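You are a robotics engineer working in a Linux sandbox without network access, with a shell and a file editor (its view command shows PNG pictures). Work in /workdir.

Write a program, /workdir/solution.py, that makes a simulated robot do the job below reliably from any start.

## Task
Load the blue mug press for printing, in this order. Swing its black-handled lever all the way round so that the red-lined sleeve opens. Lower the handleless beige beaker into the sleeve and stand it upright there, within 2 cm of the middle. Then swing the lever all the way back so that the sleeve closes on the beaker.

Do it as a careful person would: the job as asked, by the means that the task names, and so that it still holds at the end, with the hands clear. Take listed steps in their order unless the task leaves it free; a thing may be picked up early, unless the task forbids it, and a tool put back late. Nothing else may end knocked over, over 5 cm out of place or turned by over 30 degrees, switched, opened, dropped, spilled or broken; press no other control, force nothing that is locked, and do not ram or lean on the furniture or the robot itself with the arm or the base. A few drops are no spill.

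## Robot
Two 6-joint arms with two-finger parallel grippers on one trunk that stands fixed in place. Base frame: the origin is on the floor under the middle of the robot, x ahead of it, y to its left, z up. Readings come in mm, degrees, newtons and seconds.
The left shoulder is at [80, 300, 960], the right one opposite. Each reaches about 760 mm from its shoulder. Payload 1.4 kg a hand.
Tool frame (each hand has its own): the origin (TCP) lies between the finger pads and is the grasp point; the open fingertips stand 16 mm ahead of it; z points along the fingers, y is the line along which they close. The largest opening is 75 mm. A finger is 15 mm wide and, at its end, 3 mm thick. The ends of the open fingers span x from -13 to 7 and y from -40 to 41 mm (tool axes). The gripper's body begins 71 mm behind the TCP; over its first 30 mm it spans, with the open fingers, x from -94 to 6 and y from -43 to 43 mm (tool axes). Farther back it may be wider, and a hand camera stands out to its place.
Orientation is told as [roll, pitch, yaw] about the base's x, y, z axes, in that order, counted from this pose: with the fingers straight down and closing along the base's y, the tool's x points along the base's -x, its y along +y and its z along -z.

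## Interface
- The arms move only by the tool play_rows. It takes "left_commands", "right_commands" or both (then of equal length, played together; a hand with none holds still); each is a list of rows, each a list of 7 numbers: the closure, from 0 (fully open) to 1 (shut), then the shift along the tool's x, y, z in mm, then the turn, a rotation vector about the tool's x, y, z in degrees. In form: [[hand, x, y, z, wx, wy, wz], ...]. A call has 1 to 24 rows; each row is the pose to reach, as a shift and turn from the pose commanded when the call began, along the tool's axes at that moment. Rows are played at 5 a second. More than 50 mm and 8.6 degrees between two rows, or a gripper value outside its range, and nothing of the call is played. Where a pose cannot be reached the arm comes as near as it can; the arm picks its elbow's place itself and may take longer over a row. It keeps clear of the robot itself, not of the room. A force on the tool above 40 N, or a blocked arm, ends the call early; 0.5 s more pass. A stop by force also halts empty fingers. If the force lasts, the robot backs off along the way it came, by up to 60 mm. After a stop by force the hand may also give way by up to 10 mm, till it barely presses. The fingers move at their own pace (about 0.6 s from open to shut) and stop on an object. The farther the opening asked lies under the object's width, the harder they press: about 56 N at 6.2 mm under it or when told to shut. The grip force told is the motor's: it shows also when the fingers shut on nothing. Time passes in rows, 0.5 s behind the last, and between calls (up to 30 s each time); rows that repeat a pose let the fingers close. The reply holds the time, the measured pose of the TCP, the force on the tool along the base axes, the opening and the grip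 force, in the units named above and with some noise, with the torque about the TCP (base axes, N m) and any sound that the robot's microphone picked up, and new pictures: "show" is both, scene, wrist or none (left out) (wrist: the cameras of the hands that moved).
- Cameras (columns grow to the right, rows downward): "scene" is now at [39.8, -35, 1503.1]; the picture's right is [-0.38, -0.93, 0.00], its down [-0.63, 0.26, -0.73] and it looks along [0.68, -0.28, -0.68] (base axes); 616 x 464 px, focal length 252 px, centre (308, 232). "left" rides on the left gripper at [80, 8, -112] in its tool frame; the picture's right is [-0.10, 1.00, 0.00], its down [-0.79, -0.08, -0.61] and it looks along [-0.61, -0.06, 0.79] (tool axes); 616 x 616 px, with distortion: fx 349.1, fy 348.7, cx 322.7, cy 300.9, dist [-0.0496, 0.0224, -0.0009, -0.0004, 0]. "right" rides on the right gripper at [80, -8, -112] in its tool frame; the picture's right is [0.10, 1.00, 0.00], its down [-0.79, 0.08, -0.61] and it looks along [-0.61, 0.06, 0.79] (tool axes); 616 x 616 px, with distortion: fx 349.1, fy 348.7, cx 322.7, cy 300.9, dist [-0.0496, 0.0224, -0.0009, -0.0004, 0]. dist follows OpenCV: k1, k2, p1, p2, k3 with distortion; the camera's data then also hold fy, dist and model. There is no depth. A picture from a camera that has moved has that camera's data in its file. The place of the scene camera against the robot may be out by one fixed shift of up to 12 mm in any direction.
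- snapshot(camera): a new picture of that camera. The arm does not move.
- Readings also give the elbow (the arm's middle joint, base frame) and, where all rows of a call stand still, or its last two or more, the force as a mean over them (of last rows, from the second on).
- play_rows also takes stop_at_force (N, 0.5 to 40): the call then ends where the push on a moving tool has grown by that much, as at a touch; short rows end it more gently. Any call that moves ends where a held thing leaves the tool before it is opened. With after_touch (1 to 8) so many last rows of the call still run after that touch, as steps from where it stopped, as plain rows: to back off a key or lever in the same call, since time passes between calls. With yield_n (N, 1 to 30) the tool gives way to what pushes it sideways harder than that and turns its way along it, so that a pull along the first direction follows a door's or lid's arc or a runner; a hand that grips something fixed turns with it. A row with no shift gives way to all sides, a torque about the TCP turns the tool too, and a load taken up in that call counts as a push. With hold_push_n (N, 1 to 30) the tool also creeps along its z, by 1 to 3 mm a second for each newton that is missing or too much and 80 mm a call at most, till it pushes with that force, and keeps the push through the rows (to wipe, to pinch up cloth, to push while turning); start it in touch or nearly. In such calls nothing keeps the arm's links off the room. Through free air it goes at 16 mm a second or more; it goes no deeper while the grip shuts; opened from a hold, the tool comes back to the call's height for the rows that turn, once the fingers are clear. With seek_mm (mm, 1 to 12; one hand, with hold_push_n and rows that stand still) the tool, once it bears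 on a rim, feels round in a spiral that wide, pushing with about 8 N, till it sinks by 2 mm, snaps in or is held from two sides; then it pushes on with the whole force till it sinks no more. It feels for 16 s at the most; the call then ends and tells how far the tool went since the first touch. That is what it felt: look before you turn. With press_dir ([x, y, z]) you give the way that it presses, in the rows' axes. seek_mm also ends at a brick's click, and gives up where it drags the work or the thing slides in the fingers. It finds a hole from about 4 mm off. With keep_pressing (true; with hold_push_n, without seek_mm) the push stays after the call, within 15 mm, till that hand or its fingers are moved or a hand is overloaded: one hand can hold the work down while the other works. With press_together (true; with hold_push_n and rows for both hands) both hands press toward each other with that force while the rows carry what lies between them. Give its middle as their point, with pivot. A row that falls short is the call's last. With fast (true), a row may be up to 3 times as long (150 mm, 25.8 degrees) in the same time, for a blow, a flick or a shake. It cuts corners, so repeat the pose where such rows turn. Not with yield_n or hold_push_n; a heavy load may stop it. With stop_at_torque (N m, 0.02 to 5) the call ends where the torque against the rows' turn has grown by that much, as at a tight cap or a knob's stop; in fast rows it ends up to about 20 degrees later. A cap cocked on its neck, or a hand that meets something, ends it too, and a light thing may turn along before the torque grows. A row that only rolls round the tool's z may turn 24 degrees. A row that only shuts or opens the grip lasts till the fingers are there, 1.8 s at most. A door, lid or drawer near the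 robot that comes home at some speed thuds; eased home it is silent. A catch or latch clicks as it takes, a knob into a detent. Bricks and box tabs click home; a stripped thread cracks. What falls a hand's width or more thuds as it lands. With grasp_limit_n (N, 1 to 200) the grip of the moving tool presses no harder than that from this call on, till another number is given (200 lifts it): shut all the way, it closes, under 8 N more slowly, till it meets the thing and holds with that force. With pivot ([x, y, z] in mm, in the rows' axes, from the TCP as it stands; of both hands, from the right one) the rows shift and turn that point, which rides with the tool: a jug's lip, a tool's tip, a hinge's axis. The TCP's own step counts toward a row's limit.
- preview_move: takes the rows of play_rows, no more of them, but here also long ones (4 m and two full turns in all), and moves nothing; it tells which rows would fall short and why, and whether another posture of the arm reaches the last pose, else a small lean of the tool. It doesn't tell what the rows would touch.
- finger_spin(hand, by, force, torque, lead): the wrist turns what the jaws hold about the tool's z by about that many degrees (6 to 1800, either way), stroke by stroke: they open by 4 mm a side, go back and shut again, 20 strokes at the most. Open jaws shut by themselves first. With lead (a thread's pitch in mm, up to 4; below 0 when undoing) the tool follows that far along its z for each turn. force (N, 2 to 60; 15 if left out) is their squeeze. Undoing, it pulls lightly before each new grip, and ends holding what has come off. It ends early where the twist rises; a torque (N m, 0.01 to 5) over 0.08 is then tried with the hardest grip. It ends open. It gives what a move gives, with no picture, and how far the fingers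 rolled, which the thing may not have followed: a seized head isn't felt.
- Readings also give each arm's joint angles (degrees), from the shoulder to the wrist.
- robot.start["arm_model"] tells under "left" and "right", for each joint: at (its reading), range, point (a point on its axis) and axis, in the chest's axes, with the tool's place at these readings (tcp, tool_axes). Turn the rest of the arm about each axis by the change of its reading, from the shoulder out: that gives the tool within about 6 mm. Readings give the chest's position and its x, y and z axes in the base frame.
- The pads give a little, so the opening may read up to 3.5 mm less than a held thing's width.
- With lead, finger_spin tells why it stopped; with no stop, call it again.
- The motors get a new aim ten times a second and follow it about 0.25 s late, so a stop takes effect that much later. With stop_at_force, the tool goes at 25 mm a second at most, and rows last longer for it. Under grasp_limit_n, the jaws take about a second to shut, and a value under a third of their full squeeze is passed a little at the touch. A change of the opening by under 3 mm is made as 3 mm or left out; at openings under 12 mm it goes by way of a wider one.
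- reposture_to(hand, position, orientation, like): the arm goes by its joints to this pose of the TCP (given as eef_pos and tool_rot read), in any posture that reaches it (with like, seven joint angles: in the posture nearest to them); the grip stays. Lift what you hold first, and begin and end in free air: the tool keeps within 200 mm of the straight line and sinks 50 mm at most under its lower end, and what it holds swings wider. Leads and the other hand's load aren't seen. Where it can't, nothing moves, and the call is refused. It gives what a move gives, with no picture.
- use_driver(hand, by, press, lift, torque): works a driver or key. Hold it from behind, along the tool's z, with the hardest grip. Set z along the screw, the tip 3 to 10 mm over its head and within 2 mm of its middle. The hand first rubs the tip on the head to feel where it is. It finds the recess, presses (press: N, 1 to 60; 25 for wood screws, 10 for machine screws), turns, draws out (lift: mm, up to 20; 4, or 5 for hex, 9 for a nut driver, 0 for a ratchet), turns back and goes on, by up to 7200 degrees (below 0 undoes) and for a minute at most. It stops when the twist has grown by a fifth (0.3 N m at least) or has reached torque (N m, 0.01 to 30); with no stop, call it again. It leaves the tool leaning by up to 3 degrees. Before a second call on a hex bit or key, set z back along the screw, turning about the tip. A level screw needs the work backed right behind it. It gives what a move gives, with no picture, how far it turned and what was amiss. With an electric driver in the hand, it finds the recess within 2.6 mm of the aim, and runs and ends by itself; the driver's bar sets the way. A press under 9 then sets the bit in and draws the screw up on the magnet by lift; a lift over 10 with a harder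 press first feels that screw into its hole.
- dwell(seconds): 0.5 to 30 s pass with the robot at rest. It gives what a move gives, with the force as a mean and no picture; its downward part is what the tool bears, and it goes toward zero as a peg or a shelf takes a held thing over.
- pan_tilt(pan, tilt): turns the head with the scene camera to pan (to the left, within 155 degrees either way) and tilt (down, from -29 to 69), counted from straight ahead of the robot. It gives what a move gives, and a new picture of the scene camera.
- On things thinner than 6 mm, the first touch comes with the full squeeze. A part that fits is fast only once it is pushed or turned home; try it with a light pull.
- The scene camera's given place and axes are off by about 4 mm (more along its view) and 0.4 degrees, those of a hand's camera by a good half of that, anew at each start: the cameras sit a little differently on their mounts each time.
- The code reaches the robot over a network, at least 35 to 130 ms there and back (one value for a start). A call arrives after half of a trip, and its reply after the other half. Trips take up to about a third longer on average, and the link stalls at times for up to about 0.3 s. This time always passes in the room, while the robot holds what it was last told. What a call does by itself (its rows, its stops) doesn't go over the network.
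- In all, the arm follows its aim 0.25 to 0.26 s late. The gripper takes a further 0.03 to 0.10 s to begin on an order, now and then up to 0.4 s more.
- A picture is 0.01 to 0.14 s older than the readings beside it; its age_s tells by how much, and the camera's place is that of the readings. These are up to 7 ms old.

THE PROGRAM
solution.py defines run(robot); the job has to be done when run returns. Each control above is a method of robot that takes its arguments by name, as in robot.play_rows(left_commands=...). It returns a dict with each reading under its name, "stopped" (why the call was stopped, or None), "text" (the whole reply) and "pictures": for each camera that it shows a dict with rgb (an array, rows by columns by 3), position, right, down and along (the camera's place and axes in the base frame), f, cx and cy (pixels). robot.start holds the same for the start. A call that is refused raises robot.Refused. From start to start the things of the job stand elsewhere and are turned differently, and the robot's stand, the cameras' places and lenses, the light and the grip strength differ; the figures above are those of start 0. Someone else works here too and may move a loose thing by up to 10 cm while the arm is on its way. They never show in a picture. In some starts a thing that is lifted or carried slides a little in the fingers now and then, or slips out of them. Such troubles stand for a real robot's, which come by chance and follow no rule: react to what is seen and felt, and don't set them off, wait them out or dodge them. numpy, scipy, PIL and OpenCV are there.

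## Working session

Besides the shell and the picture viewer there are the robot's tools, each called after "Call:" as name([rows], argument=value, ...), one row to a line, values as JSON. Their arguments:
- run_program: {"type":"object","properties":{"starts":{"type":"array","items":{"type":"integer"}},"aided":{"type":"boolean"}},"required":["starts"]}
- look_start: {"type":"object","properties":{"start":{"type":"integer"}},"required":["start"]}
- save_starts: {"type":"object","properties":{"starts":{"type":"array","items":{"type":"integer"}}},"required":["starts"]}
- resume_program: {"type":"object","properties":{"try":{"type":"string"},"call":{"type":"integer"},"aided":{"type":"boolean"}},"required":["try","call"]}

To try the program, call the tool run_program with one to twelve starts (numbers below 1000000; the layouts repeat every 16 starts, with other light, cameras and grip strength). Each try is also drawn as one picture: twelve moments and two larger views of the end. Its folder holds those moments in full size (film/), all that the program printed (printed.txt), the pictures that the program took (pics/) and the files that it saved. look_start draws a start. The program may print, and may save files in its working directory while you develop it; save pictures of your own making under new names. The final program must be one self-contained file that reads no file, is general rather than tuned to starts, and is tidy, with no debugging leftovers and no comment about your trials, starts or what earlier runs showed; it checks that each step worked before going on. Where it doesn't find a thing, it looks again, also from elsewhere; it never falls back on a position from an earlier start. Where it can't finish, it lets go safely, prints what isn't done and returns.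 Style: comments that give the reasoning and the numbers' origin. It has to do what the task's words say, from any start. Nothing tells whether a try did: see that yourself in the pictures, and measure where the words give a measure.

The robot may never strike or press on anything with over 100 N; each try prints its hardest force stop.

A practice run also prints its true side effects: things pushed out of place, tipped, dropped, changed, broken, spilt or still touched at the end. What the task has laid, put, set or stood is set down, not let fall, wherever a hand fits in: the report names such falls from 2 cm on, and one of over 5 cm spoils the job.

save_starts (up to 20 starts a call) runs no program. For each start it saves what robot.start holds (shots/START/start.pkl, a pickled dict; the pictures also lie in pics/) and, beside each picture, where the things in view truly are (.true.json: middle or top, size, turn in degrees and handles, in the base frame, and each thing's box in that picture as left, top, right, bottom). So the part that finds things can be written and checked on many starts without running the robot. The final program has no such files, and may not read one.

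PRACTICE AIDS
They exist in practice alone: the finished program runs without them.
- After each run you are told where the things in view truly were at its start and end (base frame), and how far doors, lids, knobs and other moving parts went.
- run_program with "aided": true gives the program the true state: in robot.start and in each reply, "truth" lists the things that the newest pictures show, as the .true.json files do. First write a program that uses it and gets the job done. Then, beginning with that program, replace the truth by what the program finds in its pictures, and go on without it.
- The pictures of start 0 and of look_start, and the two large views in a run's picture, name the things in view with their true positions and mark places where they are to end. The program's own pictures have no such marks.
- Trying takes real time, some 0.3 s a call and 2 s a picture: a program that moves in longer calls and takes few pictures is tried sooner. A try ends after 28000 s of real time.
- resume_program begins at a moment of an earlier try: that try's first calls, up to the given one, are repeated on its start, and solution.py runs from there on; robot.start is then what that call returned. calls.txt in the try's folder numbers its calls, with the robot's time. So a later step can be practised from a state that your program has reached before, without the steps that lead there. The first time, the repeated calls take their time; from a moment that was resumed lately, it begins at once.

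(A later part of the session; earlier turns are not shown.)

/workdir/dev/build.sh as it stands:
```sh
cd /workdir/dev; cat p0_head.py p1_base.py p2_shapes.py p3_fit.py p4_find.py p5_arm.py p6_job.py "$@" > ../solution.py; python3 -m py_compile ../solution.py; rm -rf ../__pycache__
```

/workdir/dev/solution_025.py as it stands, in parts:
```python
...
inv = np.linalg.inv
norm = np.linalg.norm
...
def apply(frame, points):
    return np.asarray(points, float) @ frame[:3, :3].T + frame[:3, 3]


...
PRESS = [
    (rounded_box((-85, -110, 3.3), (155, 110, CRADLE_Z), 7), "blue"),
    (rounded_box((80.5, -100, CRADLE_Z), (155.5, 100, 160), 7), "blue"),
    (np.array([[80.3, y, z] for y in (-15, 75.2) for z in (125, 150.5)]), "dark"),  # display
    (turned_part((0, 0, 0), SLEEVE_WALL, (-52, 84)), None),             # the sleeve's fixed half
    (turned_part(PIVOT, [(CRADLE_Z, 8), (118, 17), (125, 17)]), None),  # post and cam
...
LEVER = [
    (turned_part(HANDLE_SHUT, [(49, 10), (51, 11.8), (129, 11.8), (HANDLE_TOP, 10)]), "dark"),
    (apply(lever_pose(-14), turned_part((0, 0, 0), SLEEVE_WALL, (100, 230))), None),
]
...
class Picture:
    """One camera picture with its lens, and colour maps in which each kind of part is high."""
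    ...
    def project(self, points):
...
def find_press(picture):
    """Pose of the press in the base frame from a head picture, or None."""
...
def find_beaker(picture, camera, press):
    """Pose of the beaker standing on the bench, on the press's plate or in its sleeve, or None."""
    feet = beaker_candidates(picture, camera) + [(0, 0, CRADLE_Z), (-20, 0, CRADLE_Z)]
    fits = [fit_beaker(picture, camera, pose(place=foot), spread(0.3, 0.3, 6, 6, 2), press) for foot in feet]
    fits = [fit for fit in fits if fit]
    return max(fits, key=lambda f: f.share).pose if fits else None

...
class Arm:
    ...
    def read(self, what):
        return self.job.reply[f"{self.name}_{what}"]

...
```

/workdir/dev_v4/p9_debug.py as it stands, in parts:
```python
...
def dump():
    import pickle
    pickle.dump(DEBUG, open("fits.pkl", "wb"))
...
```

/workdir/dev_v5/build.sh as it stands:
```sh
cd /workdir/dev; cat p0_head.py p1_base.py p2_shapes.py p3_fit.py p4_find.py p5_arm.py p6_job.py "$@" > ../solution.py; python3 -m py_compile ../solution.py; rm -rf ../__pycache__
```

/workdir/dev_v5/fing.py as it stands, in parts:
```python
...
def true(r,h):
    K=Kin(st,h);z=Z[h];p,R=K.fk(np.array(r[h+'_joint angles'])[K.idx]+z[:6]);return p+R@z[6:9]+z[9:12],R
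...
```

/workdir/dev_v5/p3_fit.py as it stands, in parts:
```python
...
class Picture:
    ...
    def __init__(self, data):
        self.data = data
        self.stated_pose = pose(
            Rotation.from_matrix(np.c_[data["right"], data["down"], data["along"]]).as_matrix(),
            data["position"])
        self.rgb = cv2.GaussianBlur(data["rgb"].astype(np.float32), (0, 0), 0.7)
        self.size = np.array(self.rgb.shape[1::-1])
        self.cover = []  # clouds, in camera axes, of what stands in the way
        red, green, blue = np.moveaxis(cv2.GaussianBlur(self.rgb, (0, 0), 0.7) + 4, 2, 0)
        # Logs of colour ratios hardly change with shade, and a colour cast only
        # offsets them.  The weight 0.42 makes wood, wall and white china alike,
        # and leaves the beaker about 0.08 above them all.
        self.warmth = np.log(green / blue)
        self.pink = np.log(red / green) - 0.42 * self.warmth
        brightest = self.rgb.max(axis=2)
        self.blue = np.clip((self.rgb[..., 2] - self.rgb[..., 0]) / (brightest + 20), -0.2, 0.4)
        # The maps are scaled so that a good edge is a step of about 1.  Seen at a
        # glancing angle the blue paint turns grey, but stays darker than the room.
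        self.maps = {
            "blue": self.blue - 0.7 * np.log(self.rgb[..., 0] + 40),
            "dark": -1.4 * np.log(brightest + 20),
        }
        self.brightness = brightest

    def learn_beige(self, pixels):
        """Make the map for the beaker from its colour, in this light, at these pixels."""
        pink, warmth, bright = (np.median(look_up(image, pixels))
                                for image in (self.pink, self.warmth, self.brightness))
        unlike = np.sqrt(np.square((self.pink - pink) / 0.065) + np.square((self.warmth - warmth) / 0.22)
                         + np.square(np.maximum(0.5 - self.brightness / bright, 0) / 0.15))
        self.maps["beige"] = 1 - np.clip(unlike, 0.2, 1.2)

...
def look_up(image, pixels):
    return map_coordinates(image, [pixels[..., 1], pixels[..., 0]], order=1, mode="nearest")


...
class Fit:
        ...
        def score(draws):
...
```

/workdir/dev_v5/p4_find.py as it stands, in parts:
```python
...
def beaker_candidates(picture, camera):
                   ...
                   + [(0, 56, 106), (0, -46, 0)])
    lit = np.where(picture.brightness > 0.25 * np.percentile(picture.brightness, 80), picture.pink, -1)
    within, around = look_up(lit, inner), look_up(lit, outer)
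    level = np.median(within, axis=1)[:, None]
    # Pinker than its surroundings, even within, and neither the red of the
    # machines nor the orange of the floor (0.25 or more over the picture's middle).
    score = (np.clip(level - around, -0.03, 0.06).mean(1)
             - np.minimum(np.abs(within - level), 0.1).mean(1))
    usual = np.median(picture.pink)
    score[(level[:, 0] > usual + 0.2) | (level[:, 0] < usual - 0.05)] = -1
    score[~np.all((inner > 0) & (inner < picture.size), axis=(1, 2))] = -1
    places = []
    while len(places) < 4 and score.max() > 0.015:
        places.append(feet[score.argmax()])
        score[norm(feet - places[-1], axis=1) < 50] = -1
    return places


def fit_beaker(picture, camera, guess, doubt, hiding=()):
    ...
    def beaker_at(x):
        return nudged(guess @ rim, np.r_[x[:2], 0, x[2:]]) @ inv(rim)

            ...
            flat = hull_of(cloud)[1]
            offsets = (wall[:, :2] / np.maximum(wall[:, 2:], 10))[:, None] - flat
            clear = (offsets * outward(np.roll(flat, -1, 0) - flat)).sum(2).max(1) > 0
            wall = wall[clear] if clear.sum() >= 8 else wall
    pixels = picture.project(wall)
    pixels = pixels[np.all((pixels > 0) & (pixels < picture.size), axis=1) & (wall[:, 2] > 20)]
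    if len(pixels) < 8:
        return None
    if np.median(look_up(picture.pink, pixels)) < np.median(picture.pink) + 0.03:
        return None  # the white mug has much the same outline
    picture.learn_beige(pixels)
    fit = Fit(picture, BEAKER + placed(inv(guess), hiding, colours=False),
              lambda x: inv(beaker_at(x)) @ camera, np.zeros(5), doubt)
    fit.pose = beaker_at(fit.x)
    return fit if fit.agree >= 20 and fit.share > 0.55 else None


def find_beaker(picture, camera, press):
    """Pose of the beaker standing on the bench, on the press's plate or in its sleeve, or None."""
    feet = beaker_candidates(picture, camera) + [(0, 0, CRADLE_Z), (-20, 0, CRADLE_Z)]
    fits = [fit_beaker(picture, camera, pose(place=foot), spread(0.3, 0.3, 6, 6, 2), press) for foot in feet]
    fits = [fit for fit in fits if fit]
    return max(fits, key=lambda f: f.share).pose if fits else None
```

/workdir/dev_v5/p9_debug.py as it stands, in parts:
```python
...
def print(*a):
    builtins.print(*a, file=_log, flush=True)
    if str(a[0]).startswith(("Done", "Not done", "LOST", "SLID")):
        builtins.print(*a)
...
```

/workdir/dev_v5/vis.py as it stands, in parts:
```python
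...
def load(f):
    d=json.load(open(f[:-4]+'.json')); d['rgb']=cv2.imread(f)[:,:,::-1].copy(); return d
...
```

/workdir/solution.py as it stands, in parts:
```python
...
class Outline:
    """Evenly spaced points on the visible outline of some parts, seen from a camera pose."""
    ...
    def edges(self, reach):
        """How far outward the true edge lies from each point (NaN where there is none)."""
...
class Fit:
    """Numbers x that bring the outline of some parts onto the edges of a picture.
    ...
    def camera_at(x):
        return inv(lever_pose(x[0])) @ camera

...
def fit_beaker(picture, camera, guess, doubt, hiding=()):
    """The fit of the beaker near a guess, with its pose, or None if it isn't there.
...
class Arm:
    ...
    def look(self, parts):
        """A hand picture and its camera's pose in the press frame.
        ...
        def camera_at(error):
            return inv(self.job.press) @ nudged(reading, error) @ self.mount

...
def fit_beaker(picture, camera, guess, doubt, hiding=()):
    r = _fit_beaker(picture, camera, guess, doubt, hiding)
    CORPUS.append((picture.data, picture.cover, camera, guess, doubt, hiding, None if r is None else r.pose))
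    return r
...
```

View /workdir/m1.png

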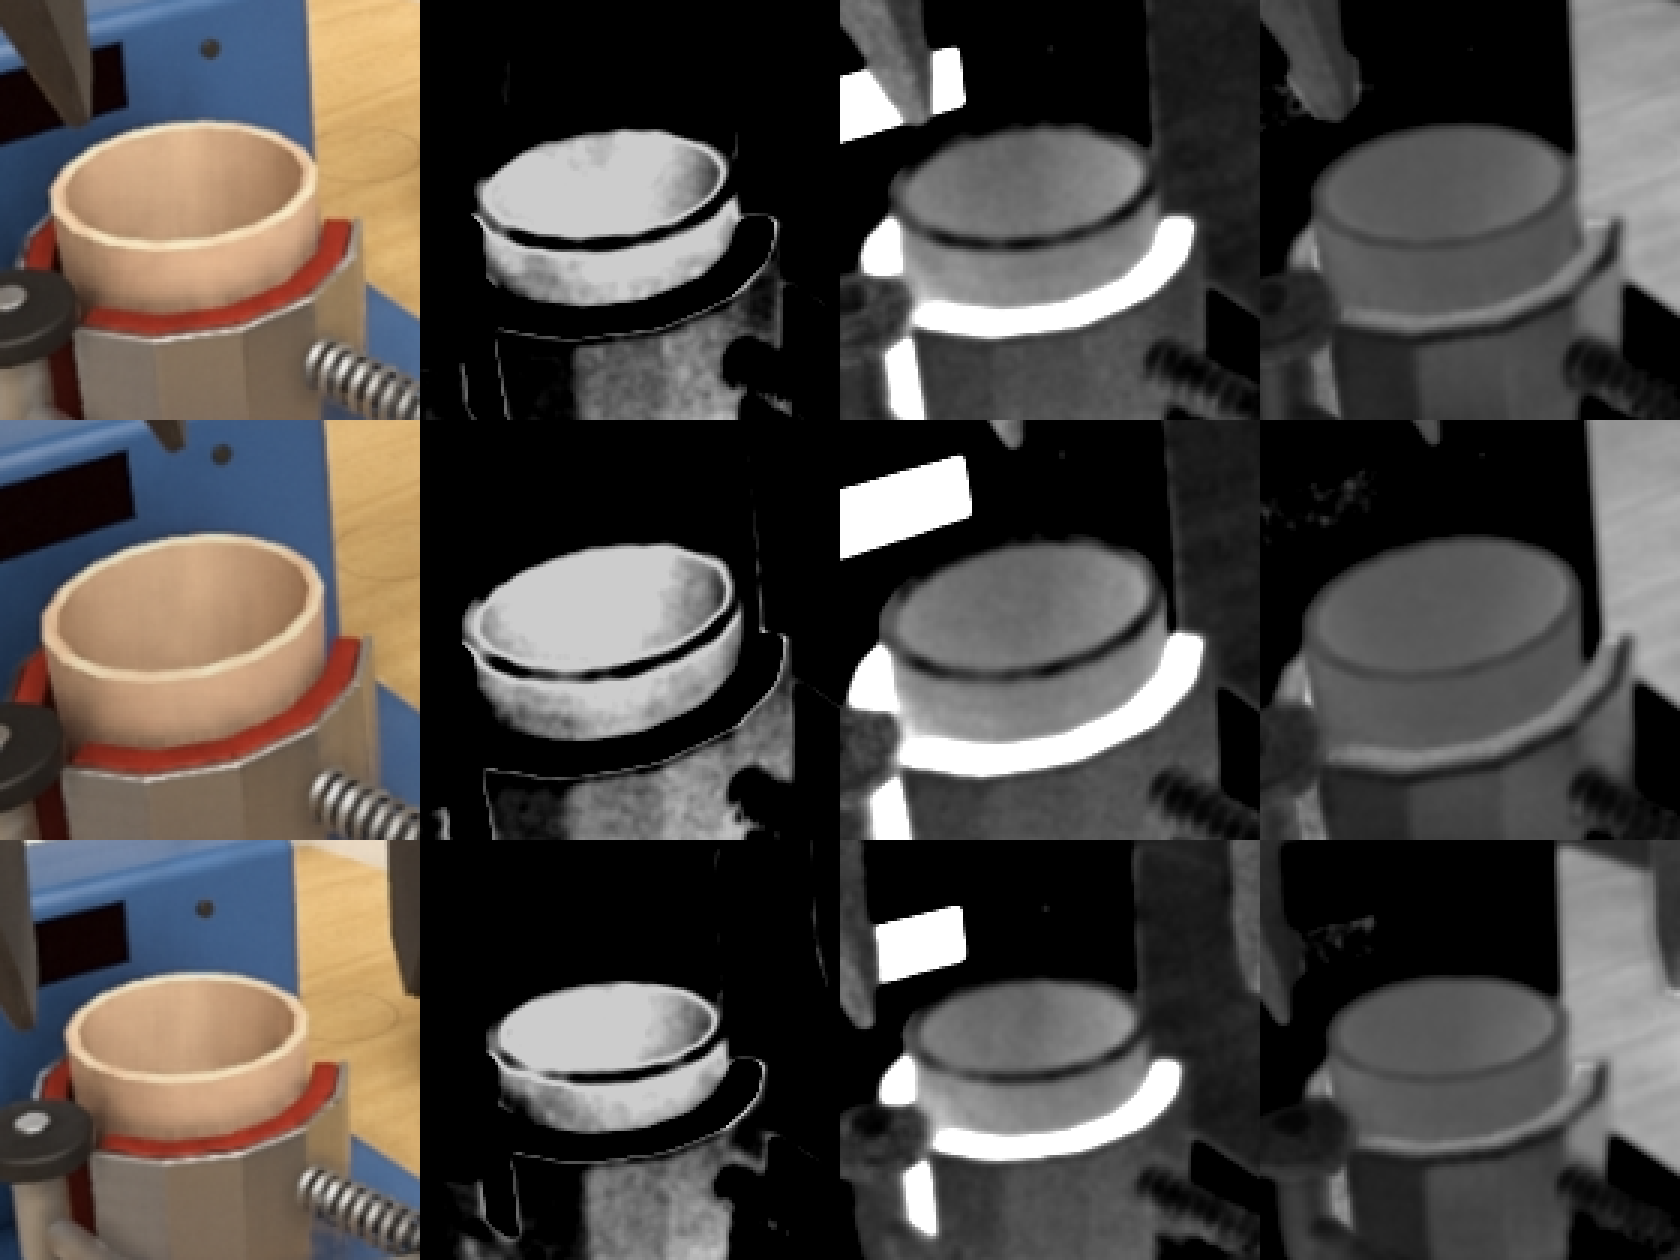

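Call:
save_starts(starts=[500,501,502,503,504,505,506,507,508,509,510,511,512,513,514,515,516,517,518,519])

```text
shots/500: start.pkl, pics/000_scene.true.json, pics/000_right.true.json, pics/000_left.true.json
shots/501: start.pkl, pics/000_scene.true.json, pics/000_right.true.json, pics/000_left.true.json
shots/502: start.pkl, pics/000_scene.true.json, pics/000_right.true.json, pics/000_left.true.json
shots/503: start.pkl, pics/000_scene.true.json, pics/000_right.true.json, pics/000_left.true.json
shots/504: start.pkl, pics/000_scene.true.json, pics/000_right.true.json, pics/000_left.true.json
shots/505: start.pkl, pics/000_scene.true.json, pics/000_right.true.json, pics/000_left.true.json
shots/506: start.pkl, pics/000_scene.true.json, pics/000_right.true.json, pics/000_left.true.json
shots/507: start.pkl, pics/000_scene.true.json, pics/000_right.true.json, pics/000_left.true.json
shots/508: start.pkl, pics/000_scene.true.json, pics/000_right.true.json, pics/000_left.true.json
shots/509: start.pkl, pics/000_scene.true.json, pics/000_right.true.json, pics/000_left.true.json
shots/510: start.pkl, pics/000_scene.true.json, pics/000_right.true.json, pics/000_left.true.json
shots/511: start.pkl, pics/000_scene.true.json, pics/000_right.true.json, pics/000_left.true.json
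shots/512: start.pkl, pics/000_scene.true.json, pics/000_right.true.json, pics/000_left.true.json
shots/513: start.pkl, pics/000_scene.true.json, pics/000_right.true.json, pics/000_left.true.json
shots/514: start.pkl, pics/000_scene.true.json, pics/000_right.true.json, pics/000_left.true.json
shots/515: start.pkl, pics/000_scene.true.json, pics/000_right.true.json, pics/000_left.true.json
shots/516: start.pkl, pics/000_scene.true.json, pics/000_right.true.json, pics/000_left.true.json
shots/517: start.pkl, pics/000_scene.true.json, pics/000_right.true.json, pics/000_left.true.json
shots/518: start.pkl, pics/000_scene.true.json, pics/000_right.true.json, pics/000_left.true.json
shots/519: start.pkl, pics/000_scene.true.json, pics/000_right.true.json, pics/000_left.true.json
```

Call:
save_starts(starts=[520,521,522,523,524,525,526,527,528,529,530,531,532,533,534,535,536,537,538,539])

```text
shots/520: start.pkl, pics/000_scene.true.json, pics/000_right.true.json, pics/000_left.true.json
shots/521: start.pkl, pics/000_scene.true.json, pics/000_right.true.json, pics/000_left.true.json
shots/522: start.pkl, pics/000_scene.true.json, pics/000_right.true.json, pics/000_left.true.json
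shots/523: start.pkl, pics/000_scene.true.json, pics/000_right.true.json, pics/000_left.true.json
shots/524: start.pkl, pics/000_scene.true.json, pics/000_right.true.json, pics/000_left.true.json
shots/525: start.pkl, pics/000_scene.true.json, pics/000_right.true.json, pics/000_left.true.json
shots/526: start.pkl, pics/000_scene.true.json, pics/000_right.true.json, pics/000_left.true.json
shots/527: start.pkl, pics/000_scene.true.json, pics/000_right.true.json, pics/000_left.true.json
shots/528: start.pkl, pics/000_scene.true.json, pics/000_right.true.json, pics/000_left.true.json
shots/529: start.pkl, pics/000_scene.true.json, pics/000_right.true.json, pics/000_left.true.json
shots/530: start.pkl, pics/000_scene.true.json, pics/000_right.true.json, pics/000_left.true.json
shots/531: start.pkl, pics/000_scene.true.json, pics/000_right.true.json, pics/000_left.true.json
shots/532: start.pkl, pics/000_scene.true.json, pics/000_right.true.json, pics/000_left.true.json
shots/533: start.pkl, pics/000_scene.true.json, pics/000_right.true.json, pics/000_left.true.json
shots/534: start.pkl, pics/000_scene.true.json, pics/000_right.true.json, pics/000_left.true.json
shots/535: start.pkl, pics/000_scene.true.json, pics/000_right.true.json, pics/000_left.true.json
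shots/536: start.pkl, pics/000_scene.true.json, pics/000_right.true.json, pics/000_left.true.json
shots/537: start.pkl, pics/000_scene.true.json, pics/000_right.true.json, pics/000_left.true.json
shots/538: start.pkl, pics/000_scene.true.json, pics/000_right.true.json, pics/000_left.true.json
shots/539: start.pkl, pics/000_scene.true.json, pics/000_right.true.json, pics/000_left.true.json
```

Call:
save_starts(starts=[540,541,542,543,544,545,546,547,548,549,550,551,552,553,554,555,556,557,558,559])

```text
shots/540: start.pkl, pics/000_scene.true.json, pics/000_right.true.json, pics/000_left.true.json
shots/541: start.pkl, pics/000_scene.true.json, pics/000_right.true.json, pics/000_left.true.json
shots/542: start.pkl, pics/000_scene.true.json, pics/000_right.true.json, pics/000_left.true.json
shots/543: start.pkl, pics/000_scene.true.json, pics/000_right.true.json, pics/000_left.true.json
shots/544: start.pkl, pics/000_scene.true.json, pics/000_right.true.json, pics/000_left.true.json
shots/545: start.pkl, pics/000_scene.true.json, pics/000_right.true.json, pics/000_left.true.json
shots/546: start.pkl, pics/000_scene.true.json, pics/000_right.true.json, pics/000_left.true.json
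shots/547: start.pkl, pics/000_scene.true.json, pics/000_right.true.json, pics/000_left.true.json
shots/548: start.pkl, pics/000_scene.true.json, pics/000_right.true.json, pics/000_left.true.json
shots/549: start.pkl, pics/000_scene.true.json, pics/000_right.true.json, pics/000_left.true.json
shots/550: start.pkl, pics/000_scene.true.json, pics/000_right.true.json, pics/000_left.true.json
shots/551: start.pkl, pics/000_scene.true.json, pics/000_right.true.json, pics/000_left.true.json
shots/552: start.pkl, pics/000_scene.true.json, pics/000_right.true.json, pics/000_left.true.json
shots/553: start.pkl, pics/000_scene.true.json, pics/000_right.true.json, pics/000_left.true.json
shots/554: start.pkl, pics/000_scene.true.json, pics/000_right.true.json, pics/000_left.true.json
shots/555: start.pkl, pics/000_scene.true.json, pics/000_right.true.json, pics/000_left.true.json
shots/556: start.pkl, pics/000_scene.true.json, pics/000_right.true.json, pics/000_left.true.json
shots/557: start.pkl, pics/000_scene.true.json, pics/000_right.true.json, pics/000_left.true.json
shots/558: start.pkl, pics/000_scene.true.json, pics/000_right.true.json, pics/000_left.true.json
shots/559: start.pkl, pics/000_scene.true.json, pics/000_right.true.json, pics/000_left.true.json
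```

Call:
save_starts(starts=[560,561,562,563,564,565,566,567,568,569,570,571,572,573,574,575,576,577,578,579])

```text
shots/560: start.pkl, pics/000_scene.true.json, pics/000_right.true.json, pics/000_left.true.json
shots/561: start.pkl, pics/000_scene.true.json, pics/000_right.true.json, pics/000_left.true.json
shots/562: start.pkl, pics/000_scene.true.json, pics/000_right.true.json, pics/000_left.true.json
shots/563: start.pkl, pics/000_scene.true.json, pics/000_right.true.json, pics/000_left.true.json
shots/564: start.pkl, pics/000_scene.true.json, pics/000_right.true.json, pics/000_left.true.json
shots/565: start.pkl, pics/000_scene.true.json, pics/000_right.true.json, pics/000_left.true.json
shots/566: start.pkl, pics/000_scene.true.json, pics/000_right.true.json, pics/000_left.true.json
shots/567: start.pkl, pics/000_scene.true.json, pics/000_right.true.json, pics/000_left.true.json
shots/568: start.pkl, pics/000_scene.true.json, pics/000_right.true.json, pics/000_left.true.json
shots/569: start.pkl, pics/000_scene.true.json, pics/000_right.true.json, pics/000_left.true.json
shots/570: start.pkl, pics/000_scene.true.json, pics/000_right.true.json, pics/000_left.true.json
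shots/571: start.pkl, pics/000_scene.true.json, pics/000_right.true.json, pics/000_left.true.json
shots/572: start.pkl, pics/000_scene.true.json, pics/000_right.true.json, pics/000_left.true.json
shots/573: start.pkl, pics/000_scene.true.json, pics/000_right.true.json, pics/000_left.true.json
shots/574: start.pkl, pics/000_scene.true.json, pics/000_right.true.json, pics/000_left.true.json
shots/575: start.pkl, pics/000_scene.true.json, pics/000_right.true.json, pics/000_left.true.json
shots/576: start.pkl, pics/000_scene.true.json, pics/000_right.true.json, pics/000_left.true.json
shots/577: start.pkl, pics/000_scene.true.json, pics/000_right.true.json, pics/000_left.true.json
shots/578: start.pkl, pics/000_scene.true.json, pics/000_right.true.json, pics/000_left.true.json
shots/579: start.pkl, pics/000_scene.true.json, pics/000_right.true.json, pics/000_left.true.json
```

Call:
save_starts(starts=[580,581,582,583,584,585,586,587,588,589,590,591,592,593,594,595,596,597,598,599])

```text
shots/580: start.pkl, pics/000_scene.true.json, pics/000_right.true.json, pics/000_left.true.json
shots/581: start.pkl, pics/000_scene.true.json, pics/000_right.true.json, pics/000_left.true.json
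shots/582: start.pkl, pics/000_scene.true.json, pics/000_right.true.json, pics/000_left.true.json
shots/583: start.pkl, pics/000_scene.true.json, pics/000_right.true.json, pics/000_left.true.json
shots/584: start.pkl, pics/000_scene.true.json, pics/000_right.true.json, pics/000_left.true.json
shots/585: start.pkl, pics/000_scene.true.json, pics/000_right.true.json, pics/000_left.true.json
shots/586: start.pkl, pics/000_scene.true.json, pics/000_right.true.json, pics/000_left.true.json
shots/587: start.pkl, pics/000_scene.true.json, pics/000_right.true.json, pics/000_left.true.json
shots/588: start.pkl, pics/000_scene.true.json, pics/000_right.true.json, pics/000_left.true.json
shots/589: start.pkl, pics/000_scene.true.json, pics/000_right.true.json, pics/000_left.true.json
shots/590: start.pkl, pics/000_scene.true.json, pics/000_right.true.json, pics/000_left.true.json
shots/591: start.pkl, pics/000_scene.true.json, pics/000_right.true.json, pics/000_left.true.json
shots/592: start.pkl, pics/000_scene.true.json, pics/000_right.true.json, pics/000_left.true.json
shots/593: start.pkl, pics/000_scene.true.json, pics/000_right.true.json, pics/000_left.true.json
shots/594: start.pkl, pics/000_scene.true.json, pics/000_right.true.json, pics/000_left.true.json
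shots/595: start.pkl, pics/000_scene.true.json, pics/000_right.true.json, pics/000_left.true.json
shots/596: start.pkl, pics/000_scene.true.json, pics/000_right.true.json, pics/000_left.true.json
shots/597: start.pkl, pics/000_scene.true.json, pics/000_right.true.json, pics/000_left.true.json
shots/598: start.pkl, pics/000_scene.true.json, pics/000_right.true.json, pics/000_left.true.json
shots/599: start.pkl, pics/000_scene.true.json, pics/000_right.true.json, pics/000_left.true.json
```

```bash
cd /workdir; python3 -c "
import json;d=json.load(open('shots/500/pics/000_scene.true.json'));print(type(d));print([t for t in (d if isinstance(d,list) else d.get('things',d)) if 'beaker' in str(t) or 'cradle' in str(t)])"
cat > dev/heads.py <<'E'
import sys,pickle,glob,json,numpy as np
from multiprocessing import Pool
src=sys.argv[1]; gains=[float(g) for g in sys.argv[2].split(',')]
exec(open(src).read().split("# practice only")[0])
def one(d):
    s=pickle.load(open(d+'/start.pkl','rb')); data=s['pictures']['scene']
    T=json.load(open(d+'/pics/000_scene.true.json'))
    T=T if isinstance(T,list) else T['things']
    b=[t for t in T if 'beaker' in t['name']]
    rgb=data['rgb']; ceil=np.percentile(rgb[...,0],99.8)
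    p=Picture(data)
    info=dict(start=d.split('/')[-1],ceil=ceil,med=np.median(rgb[...,0]))
    if not b: return info
    c=np.array(b[0].get('centre',b[0].get('middle')))
    px=p.project(apply(inv(p.stated_pose),[c]))[0].astype(int)
    patch=rgb[px[1]-8:px[1]+8,px[0]-6:px[0]+6,0]
    info['beaker']=np.percentile(patch,[50,90])
    key='/tmp/press_%s.pkl'%info['start']
    try: press=pickle.load(open(key,'rb'))
    except Exception:
        press=find_press(p); pickle.dump(press,open(key,'wb'))
    info['press']=press is not None
    if press is None: return info
    info['err']=[]
    for g in gains:
        dd=dict(data); dd['rgb']=np.clip(rgb*g,0,255).astype(np.uint8); q=Picture(dd)
        f=find_beaker(q,inv(press)@q.stated_pose,PRESS+LEVER)
        info['err'].append(np.nan if f is None else norm(apply(press@f,[0,0,53])-c))
    return info
if __name__=='__main__':
    with Pool(2) as P: R=P.map(one,sorted(glob.glob('/workdir/shots/*')))
    R=[r for r in R if 'beaker' in r]
    R.sort(key=lambda r:-r['beaker'][1])
    print(len(R),'press not found',[r['start'] for r in R if not r['press']])
    for r in R[:8]+R[-4:]: print(r['start'],r['ceil'],r['med'],r['beaker'],np.round(r.get('err',[]),0))
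    R=[r for r in R if r['press']]
    for k,g in enumerate(gains):
        e=np.array([r['err'][k] for r in R])
        print('gain',g,'none',[r['start'] for r in R if np.isnan(r['err'][k])],'wrong',[(r['start'],round(r['err'][k])) for r in R if r['err'][k]>25],'mean',np.nanmean(np.where(e>25,np.nan,e)).round(1))
E
time OMP_NUM_THREADS=1 python3 dev/heads.py dev/solution_025.py 1,1.2
```

```text
<class 'dict'>
[{'name': 'bisque beaker', 'centre': [532.0, -163.0, 933.0], 'size': [78.0, 68.0, 106.0], 'yaw': -40.0, 'tilt': 0, 'foot_top_z': [880.0, 986.0], 'box': [362, 272, 395, 318]}, {'name': 'mug press cradle', 'top': [598.0, 50.0, 904.0], 'size': [90.0, 90.0], 'yaw': -90.0}]
116 press not found []
519 255.0 170.0 [253. 255.] [ 6. nan]
575 255.0 163.0 [234. 250.] [13. nan]
580 255.0 147.0 [239. 246.] [ 7. nan]
532 252.0 141.0 [237. 243.] [ 8. nan]
4 255.0 155.0 [237. 242.] [ 6. nan]
591 255.0 147.0 [217.  238.8] [1. 3.]
576 251.0 141.0 [224. 236.] [13. 12.]
545 255.0 169.0 [215.5 235. ] [nan nan]
536 200.0 104.0 [144.  151.9] [nan nan]
593 214.0 109.0 [126. 141.] [nan nan]
1 207.0 104.0 [115. 139.] [nan nan]
584 207.0 101.0 [129. 138.] [nan nan]
gain 1.0 none ['545', '552', '529', '577', '513', '561', '554', '568', '520', '504', '8', '536', '593', '1', '584'] wrong [] mean 10.4
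gain 1.2 none ['519', '575', '580', '532', '4', '545', '552', '529', '577', '513', '561', '568', '520', '504', '8', '536', '593', '1', '584'] wrong [] mean 10.4
real	1m17.572s
user	2m23.316s
sys	0m3.247s
```

```bash
cd /workdir/dev; python3 - <<'E'
def sub(p,a,b):
    s=open(p).read()
    assert s.count(a)==1,(p,a,s.count(a))
    open(p,'w').write(s.replace(a,b))
sub('p3_fit.py','''        brightest = self.rgb.max(axis=2)
''','''        self.usual_pink = np.median(self.pink)
        # Within a tenth of the camera's ceiling the red is cut off, so that the
        # beaker's rim and lit side may be pinker than they look.
        glare = np.clip((red / np.percentile(red, 99.8) - 0.9) / 0.05, 0, 1)
        self.glare = cv2.dilate(glare, np.ones((3, 3)))
        brightest = self.rgb.max(axis=2)
''')
sub('p3_fit.py','''        pink, warmth, bright = (np.median(look_up(image, pixels))
                                for image in (self.pink, self.warmth, self.brightness))
        unlike = np.sqrt(np.square((self.pink - pink) / 0.065) + np.square((self.warmth - warmth) / 0.22)
''','''        restored = np.where(self.glare > 0.5, np.maximum(self.pink, self.usual_pink + 0.08), self.pink)
        pink, warmth, bright = (np.median(look_up(image, pixels))
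                                for image in (restored, self.warmth, self.brightness))
        pinker = np.maximum(self.pink - pink, (self.pink - pink) * (1 - self.glare))
        unlike = np.sqrt(np.square(pinker / 0.065) + np.square((self.warmth - warmth) / 0.22)
''')
sub('p4_find.py','''    usual = np.median(picture.pink)
    score[(level[:, 0] > usual + 0.2) | (level[:, 0] < usual - 0.05)] = -1
''','''    score[(level[:, 0] > picture.usual_pink + 0.2) | (level[:, 0] < picture.usual_pink - 0.05)] = -1
''')
sub('p4_find.py','''    if np.median(look_up(picture.pink, pixels)) < np.median(picture.pink) + 0.03:
        return None  # the white mug has much the same outline
''','')
sub('p4_find.py','''    fit.pose = beaker_at(fit.x)
''','''    fit.pose = beaker_at(fit.x)
    fit.pinker = np.percentile(look_up(picture.pink, pixels), 75) - picture.usual_pink
''')
sub('p4_find.py','''    fits = [fit for fit in fits if fit]
''','''    fits = [fit for fit in fits if fit and fit.pinker > 0.03]  # the white mug has much the same outline
''')
E
sh build.sh; cd ..; time OMP_NUM_THREADS=1 python3 dev/corp.py solution.py 0.6,1,1.2,1.45
```

```text
027_start307 hand n= 23 was  20 | g0.6:  23 share 0.83 dev 0.5/3.1 | g1.0:  23 share 0.83 dev 0.5/3.1 | g1.2:  21 share 0.82 dev 1.1/12.2 | g1.45:  10 share 0.67 dev 2.7/9.7 |
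027_start307 head n= 18 was   5 | g0.6:   5 share 0.91 dev 0.0/0.0 | g1.0:   5 share 0.91 dev 0.0/0.0 | g1.2:   5 share 0.95 dev 0.1/0.4 | g1.45:   5 share 0.95 dev 0.2/0.5 |
027_start405 hand n= 12 was  12 | g0.6:  12 share 0.81 dev 0.1/0.5 | g1.0:  12 share 0.81 dev 0.1/0.5 | g1.2:  12 share 0.82 dev 0.2/0.6 | g1.45:  10 share 0.71 dev 1.8/10.7 |
027_start405 head n= 12 was   2 | g0.6:   2 share 0.91 dev 0.1/0.2 | g1.0:   2 share 0.90 dev 0.0/0.0 | g1.2:   2 share 0.98 dev 0.5/0.8 | g1.45:   2 share 0.97 dev 0.5/0.8 |
027_start409 hand n= 11 was  11 | g0.6:  11 share 0.89 dev 0.0/0.1 | g1.0:  11 share 0.89 dev 0.0/0.1 | g1.2:  11 share 0.89 dev 0.1/0.4 | g1.45:  11 share 0.76 dev 0.8/2.4 |
027_start409 head n= 12 was   2 | g0.6:   2 share 0.80 dev 0.1/0.3 | g1.0:   2 share 0.82 dev 0.0/0.0 | g1.2:   2 share 0.77 dev 0.3/0.5 | g1.45:   2 share 0.82 dev 0.1/0.2 |
027_start411 hand n= 28 was  16 | g0.6:  27 share 0.86 dev 2.1/3.7 | g1.0:  27 share 0.86 dev 2.1/3.7 | g1.2:  11 share 0.79 dev 1.5/3.3 | g1.45:   8 share 0.76 dev 2.1/7.8 |
027_start411 head n= 66 was  11 | g0.6:  11 share 0.81 dev 0.3/1.3 | g1.0:  11 share 0.79 dev 0.0/0.0 | g1.2:  11 share 0.72 dev 2.4/3.2 | g1.45:  11 share 0.72 dev 2.8/3.6 |
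027_start413 hand n= 12 was  12 | g0.6:  12 share 0.88 dev 0.0/0.1 | g1.0:  12 share 0.88 dev 0.0/0.1 | g1.2:  12 share 0.85 dev 0.1/0.2 | g1.45:  10 share 0.71 dev 1.0/3.4 |
027_start413 head n= 12 was   2 | g0.6:   2 share 0.77 dev 0.0/0.0 | g1.0:   2 share 0.78 dev 0.0/0.0 | g1.2:   2 share 0.78 dev 0.0/0.0 | g1.45:   2 share 0.88 dev 0.4/0.6 |
027_start415 hand n= 11 was  11 | g0.6:  11 share 0.88 dev 0.0/0.0 | g1.0:  11 share 0.87 dev 0.0/0.0 | g1.2:  11 share 0.87 dev 0.0/0.0 | g1.45:  11 share 0.87 dev 0.1/0.2 |
027_start415 head n= 12 was   2 | g0.6:   2 share 0.88 dev 0.0/0.0 | g1.0:   2 share 0.89 dev 0.0/0.0 | g1.2:   2 share 0.89 dev 0.0/0.0 | g1.45:   2 share 0.90 dev 0.1/0.1 |
real	1m23.204s
user	2m30.495s
sys	0m1.890s
```

```bash
cd /workdir; for k in 0.07 0.11; do sed "s|np.square((self.warmth - warmth) / 0.22)|np.square((self.warmth - warmth) / (0.22 - $k * self.glare))|" solution.py > /tmp/v$k.py; echo $k; OMP_NUM_THREADS=1 python3 dev/corp.py /tmp/v$k.py 1,1.2,1.45 | grep hand; done
cat > dev/show.py <<'E'
import sys,pickle,numpy as np,cv2
exec(open(sys.argv[1]).read().split("# practice only")[0])
tiles=[]
for spec in sys.argv[2:]:
    run,i,g=spec.split(':')
    data,cover,camera,guess,doubt,hiding,res=pickle.load(open(f'/workdir/runs/{run}/corpus.pkl','rb'))[int(i)]
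    d=dict(data); d['rgb']=np.clip(data['rgb']*float(g),0,255).astype(np.uint8)
    p=Picture(d);p.cover=cover
    fits=[]; old=Fit.__init__
    def init(self,*a): old(self,*a); fits.append(self)
    Fit.__init__=init; fit_beaker(p,camera,guess,doubt,hiding); Fit.__init__=old
    f=fits[0]; o=Outline(p,f.camera_at(f.x),f.parts); im=d['rgb'][...,::-1].copy()
    for q,x in zip(o.pixels,o.edges(2)): cv2.circle(im,tuple(np.round(q*16).astype(int)),20,(0,200,0) if abs(x)<1.2 else (255,0,255),-1,cv2.LINE_AA,4)
    m=cv2.cvtColor(np.clip((p.maps['beige']+.2)*255,0,255).astype(np.uint8),cv2.COLOR_GRAY2BGR)
    t=np.vstack([a[:400,150:550][::-1,::-1] for a in (im,m)]).copy()
    cv2.putText(t,f'{spec[9:]} {f.agree}/{f.seen}',(5,20),0,.6,(0,0,255),2); tiles.append(t)
cv2.imwrite('/workdir/m1.png',np.hstack(tiles))
E
python3 - <<'E'
import pickle
for n in ('solution_025','solution','v0.07','v0.11'):
    R=pickle.load(open(f'/tmp/corp_{n}.pkl','rb')); k=1 if n.startswith('s') else 0
    for run in ('027_start405','027_start411','027_start307'):
        print(n,run[-3:],' '.join(f"{r[1]}:{r[5][k][0]:.2f}" if r[5][k] else f"{r[1]}:--" for r in R if r[0]==run and r[2]))
E
```

```text
0.07
027_start307 hand n= 23 was  20 | g1.0:  23 share 0.84 dev 0.5/3.1 | g1.2:  22 share 0.82 dev 1.0/12.8 | g1.45:   7 share 0.62 dev 3.7/9.7 |
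027_start405 hand n= 12 was  12 | g1.0:  12 share 0.89 dev 0.0/0.1 | g1.2:  12 share 0.85 dev 0.2/0.6 | g1.45:  10 share 0.73 dev 1.2/3.5 |
027_start409 hand n= 11 was  11 | g1.0:  11 share 0.90 dev 0.0/0.1 | g1.2:  11 share 0.90 dev 0.1/0.4 | g1.45:  11 share 0.73 dev 1.1/4.6 |
027_start411 hand n= 28 was  16 | g1.0:  27 share 0.84 dev 2.0/3.7 | g1.2:  11 share 0.76 dev 0.9/2.5 | g1.45:   6 share 0.84 dev 0.4/2.2 |
027_start413 hand n= 12 was  12 | g1.0:  12 share 0.89 dev 0.0/0.1 | g1.2:  12 share 0.87 dev 0.1/0.2 | g1.45:  11 share 0.70 dev 1.6/5.2 |
027_start415 hand n= 11 was  11 | g1.0:  11 share 0.87 dev 0.0/0.1 | g1.2:  11 share 0.87 dev 0.0/0.1 | g1.45:  11 share 0.86 dev 0.1/0.2 |
0.11
027_start307 hand n= 23 was  20 | g1.0:  23 share 0.84 dev 0.4/3.1 | g1.2:  21 share 0.81 dev 0.2/0.6 | g1.45:   6 share 0.63 dev 3.8/10.0 |
027_start405 hand n= 12 was  12 | g1.0:  12 share 0.89 dev 0.0/0.1 | g1.2:  12 share 0.86 dev 0.3/2.2 | g1.45:   9 share 0.73 dev 1.3/3.6 |
027_start409 hand n= 11 was  11 | g1.0:  11 share 0.89 dev 0.0/0.1 | g1.2:  11 share 0.87 dev 0.1/0.2 | g1.45:  11 share 0.72 dev 1.2/4.6 |
027_start411 hand n= 28 was  16 | g1.0:  27 share 0.77 dev 0.4/2.6 | g1.2:   8 share 0.81 dev 0.1/0.3 | g1.45:   6 share 0.84 dev 0.4/2.2 |
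027_start413 hand n= 12 was  12 | g1.0:  12 share 0.88 dev 0.0/0.1 | g1.2:  12 share 0.86 dev 0.1/0.5 | g1.45:  10 share 0.72 dev 1.7/5.3 |
027_start415 hand n= 11 was  11 | g1.0:  11 share 0.87 dev 0.0/0.0 | g1.2:  11 share 0.87 dev 0.0/0.0 | g1.45:  11 share 0.81 dev 0.5/2.3 |
solution_025 405 12:0.86 13:0.98 14:0.95 15:0.93 16:0.87 17:0.87 18:0.86 19:0.79 20:0.77 21:0.87 22:0.84 23:0.82
solution_025 411 12:0.65 13:0.79 14:-- 15:-- 22:0.91 23:0.97 24:0.87 25:0.90 26:0.82 27:-- 34:-- 41:0.56 42:-- 49:0.61 50:0.81 51:-- 52:-- 59:-- 66:-- 73:0.68 74:0.72 75:0.75 76:0.61 77:0.62 78:-- 85:-- 92:0.82 93:--
solution_025 307 12:0.81 13:0.80 14:0.81 15:0.88 16:0.73 17:0.82 18:0.88 19:0.80 20:0.67 21:0.80 22:0.73 23:-- 24:-- 25:-- 32:0.73 33:0.80 34:0.80 35:0.84 36:0.81 37:0.82 38:0.74 39:0.75 40:0.61
solution 405 12:0.89 13:0.85 14:0.94 15:0.79 16:0.71 17:0.78 18:0.78 19:0.57 20:0.82 21:0.83 22:0.90 23:0.88
solution 411 12:0.81 13:0.96 14:0.91 15:0.91 22:0.88 23:0.97 24:0.87 25:0.84 26:0.78 27:-- 34:0.79 41:0.83 42:0.95 49:0.86 50:0.96 51:0.82 52:0.78 59:0.84 66:0.82 73:0.82 74:0.91 75:0.83 76:0.85 77:0.84 78:0.76 85:0.78 92:0.86 93:0.94
solution 307 12:0.82 13:0.82 14:0.83 15:0.89 16:0.77 17:0.86 18:0.84 19:0.86 20:0.69 21:0.78 22:0.95 23:0.67 24:0.69 25:0.69 32:0.91 33:0.95 34:0.89 35:0.91 36:0.87 37:0.84 38:0.82 39:0.96 40:0.68
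v0.07 405 12:0.94 13:0.93 14:0.95 15:0.92 16:0.86 17:0.87 18:0.85 19:0.79 20:0.83 21:0.91 22:0.90 23:0.88
v0.07 411 12:0.80 13:0.92 14:0.86 15:0.89 22:0.85 23:0.97 24:0.87 25:0.90 26:0.82 27:-- 34:0.77 41:0.78 42:0.95 49:0.85 50:0.96 51:0.83 52:0.78 59:0.78 66:0.82 73:0.82 74:0.91 75:0.86 76:0.75 77:0.74 78:0.65 85:0.78 92:0.85 93:0.91
v0.07 307 12:0.88 13:0.87 14:0.86 15:0.90 16:0.76 17:0.85 18:0.90 19:0.89 20:0.69 21:0.87 22:0.95 23:0.67 24:0.68 25:0.70 32:0.91 33:0.95 34:0.88 35:0.94 36:0.87 37:0.90 38:0.82 39:0.96 40:0.68
v0.11 405 12:0.94 13:0.98 14:0.95 15:0.93 16:0.87 17:0.87 18:0.87 19:0.79 20:0.81 21:0.90 22:0.90 23:0.88
v0.11 411 12:0.76 13:0.77 14:0.71 15:0.74 22:0.91 23:0.97 24:0.87 25:0.90 26:0.82 27:-- 34:0.72 41:0.76 42:0.74 49:0.81 50:0.81 51:0.68 52:0.68 59:0.79 66:0.79 73:0.78 74:0.78 75:0.76 76:0.69 77:0.62 78:0.55 85:0.75 92:0.82 93:0.77
v0.11 307 12:0.89 13:0.88 14:0.86 15:0.85 16:0.77 17:0.80 18:0.92 19:0.87 20:0.70 21:0.87 22:0.95 23:0.67 24:0.68 25:0.70 32:0.91 33:0.95 34:0.89 35:0.94 36:0.87 37:0.90 38:0.78 39:0.96 40:0.68
```

```bash
cd /workdir; python3 dev/show.py /tmp/v0.07.py 027_start411:78:1 027_start411:14:1.2 027_start411:13:1.2 027_start307:23:1 027_start411:27:1
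```

```text
(no output)
```

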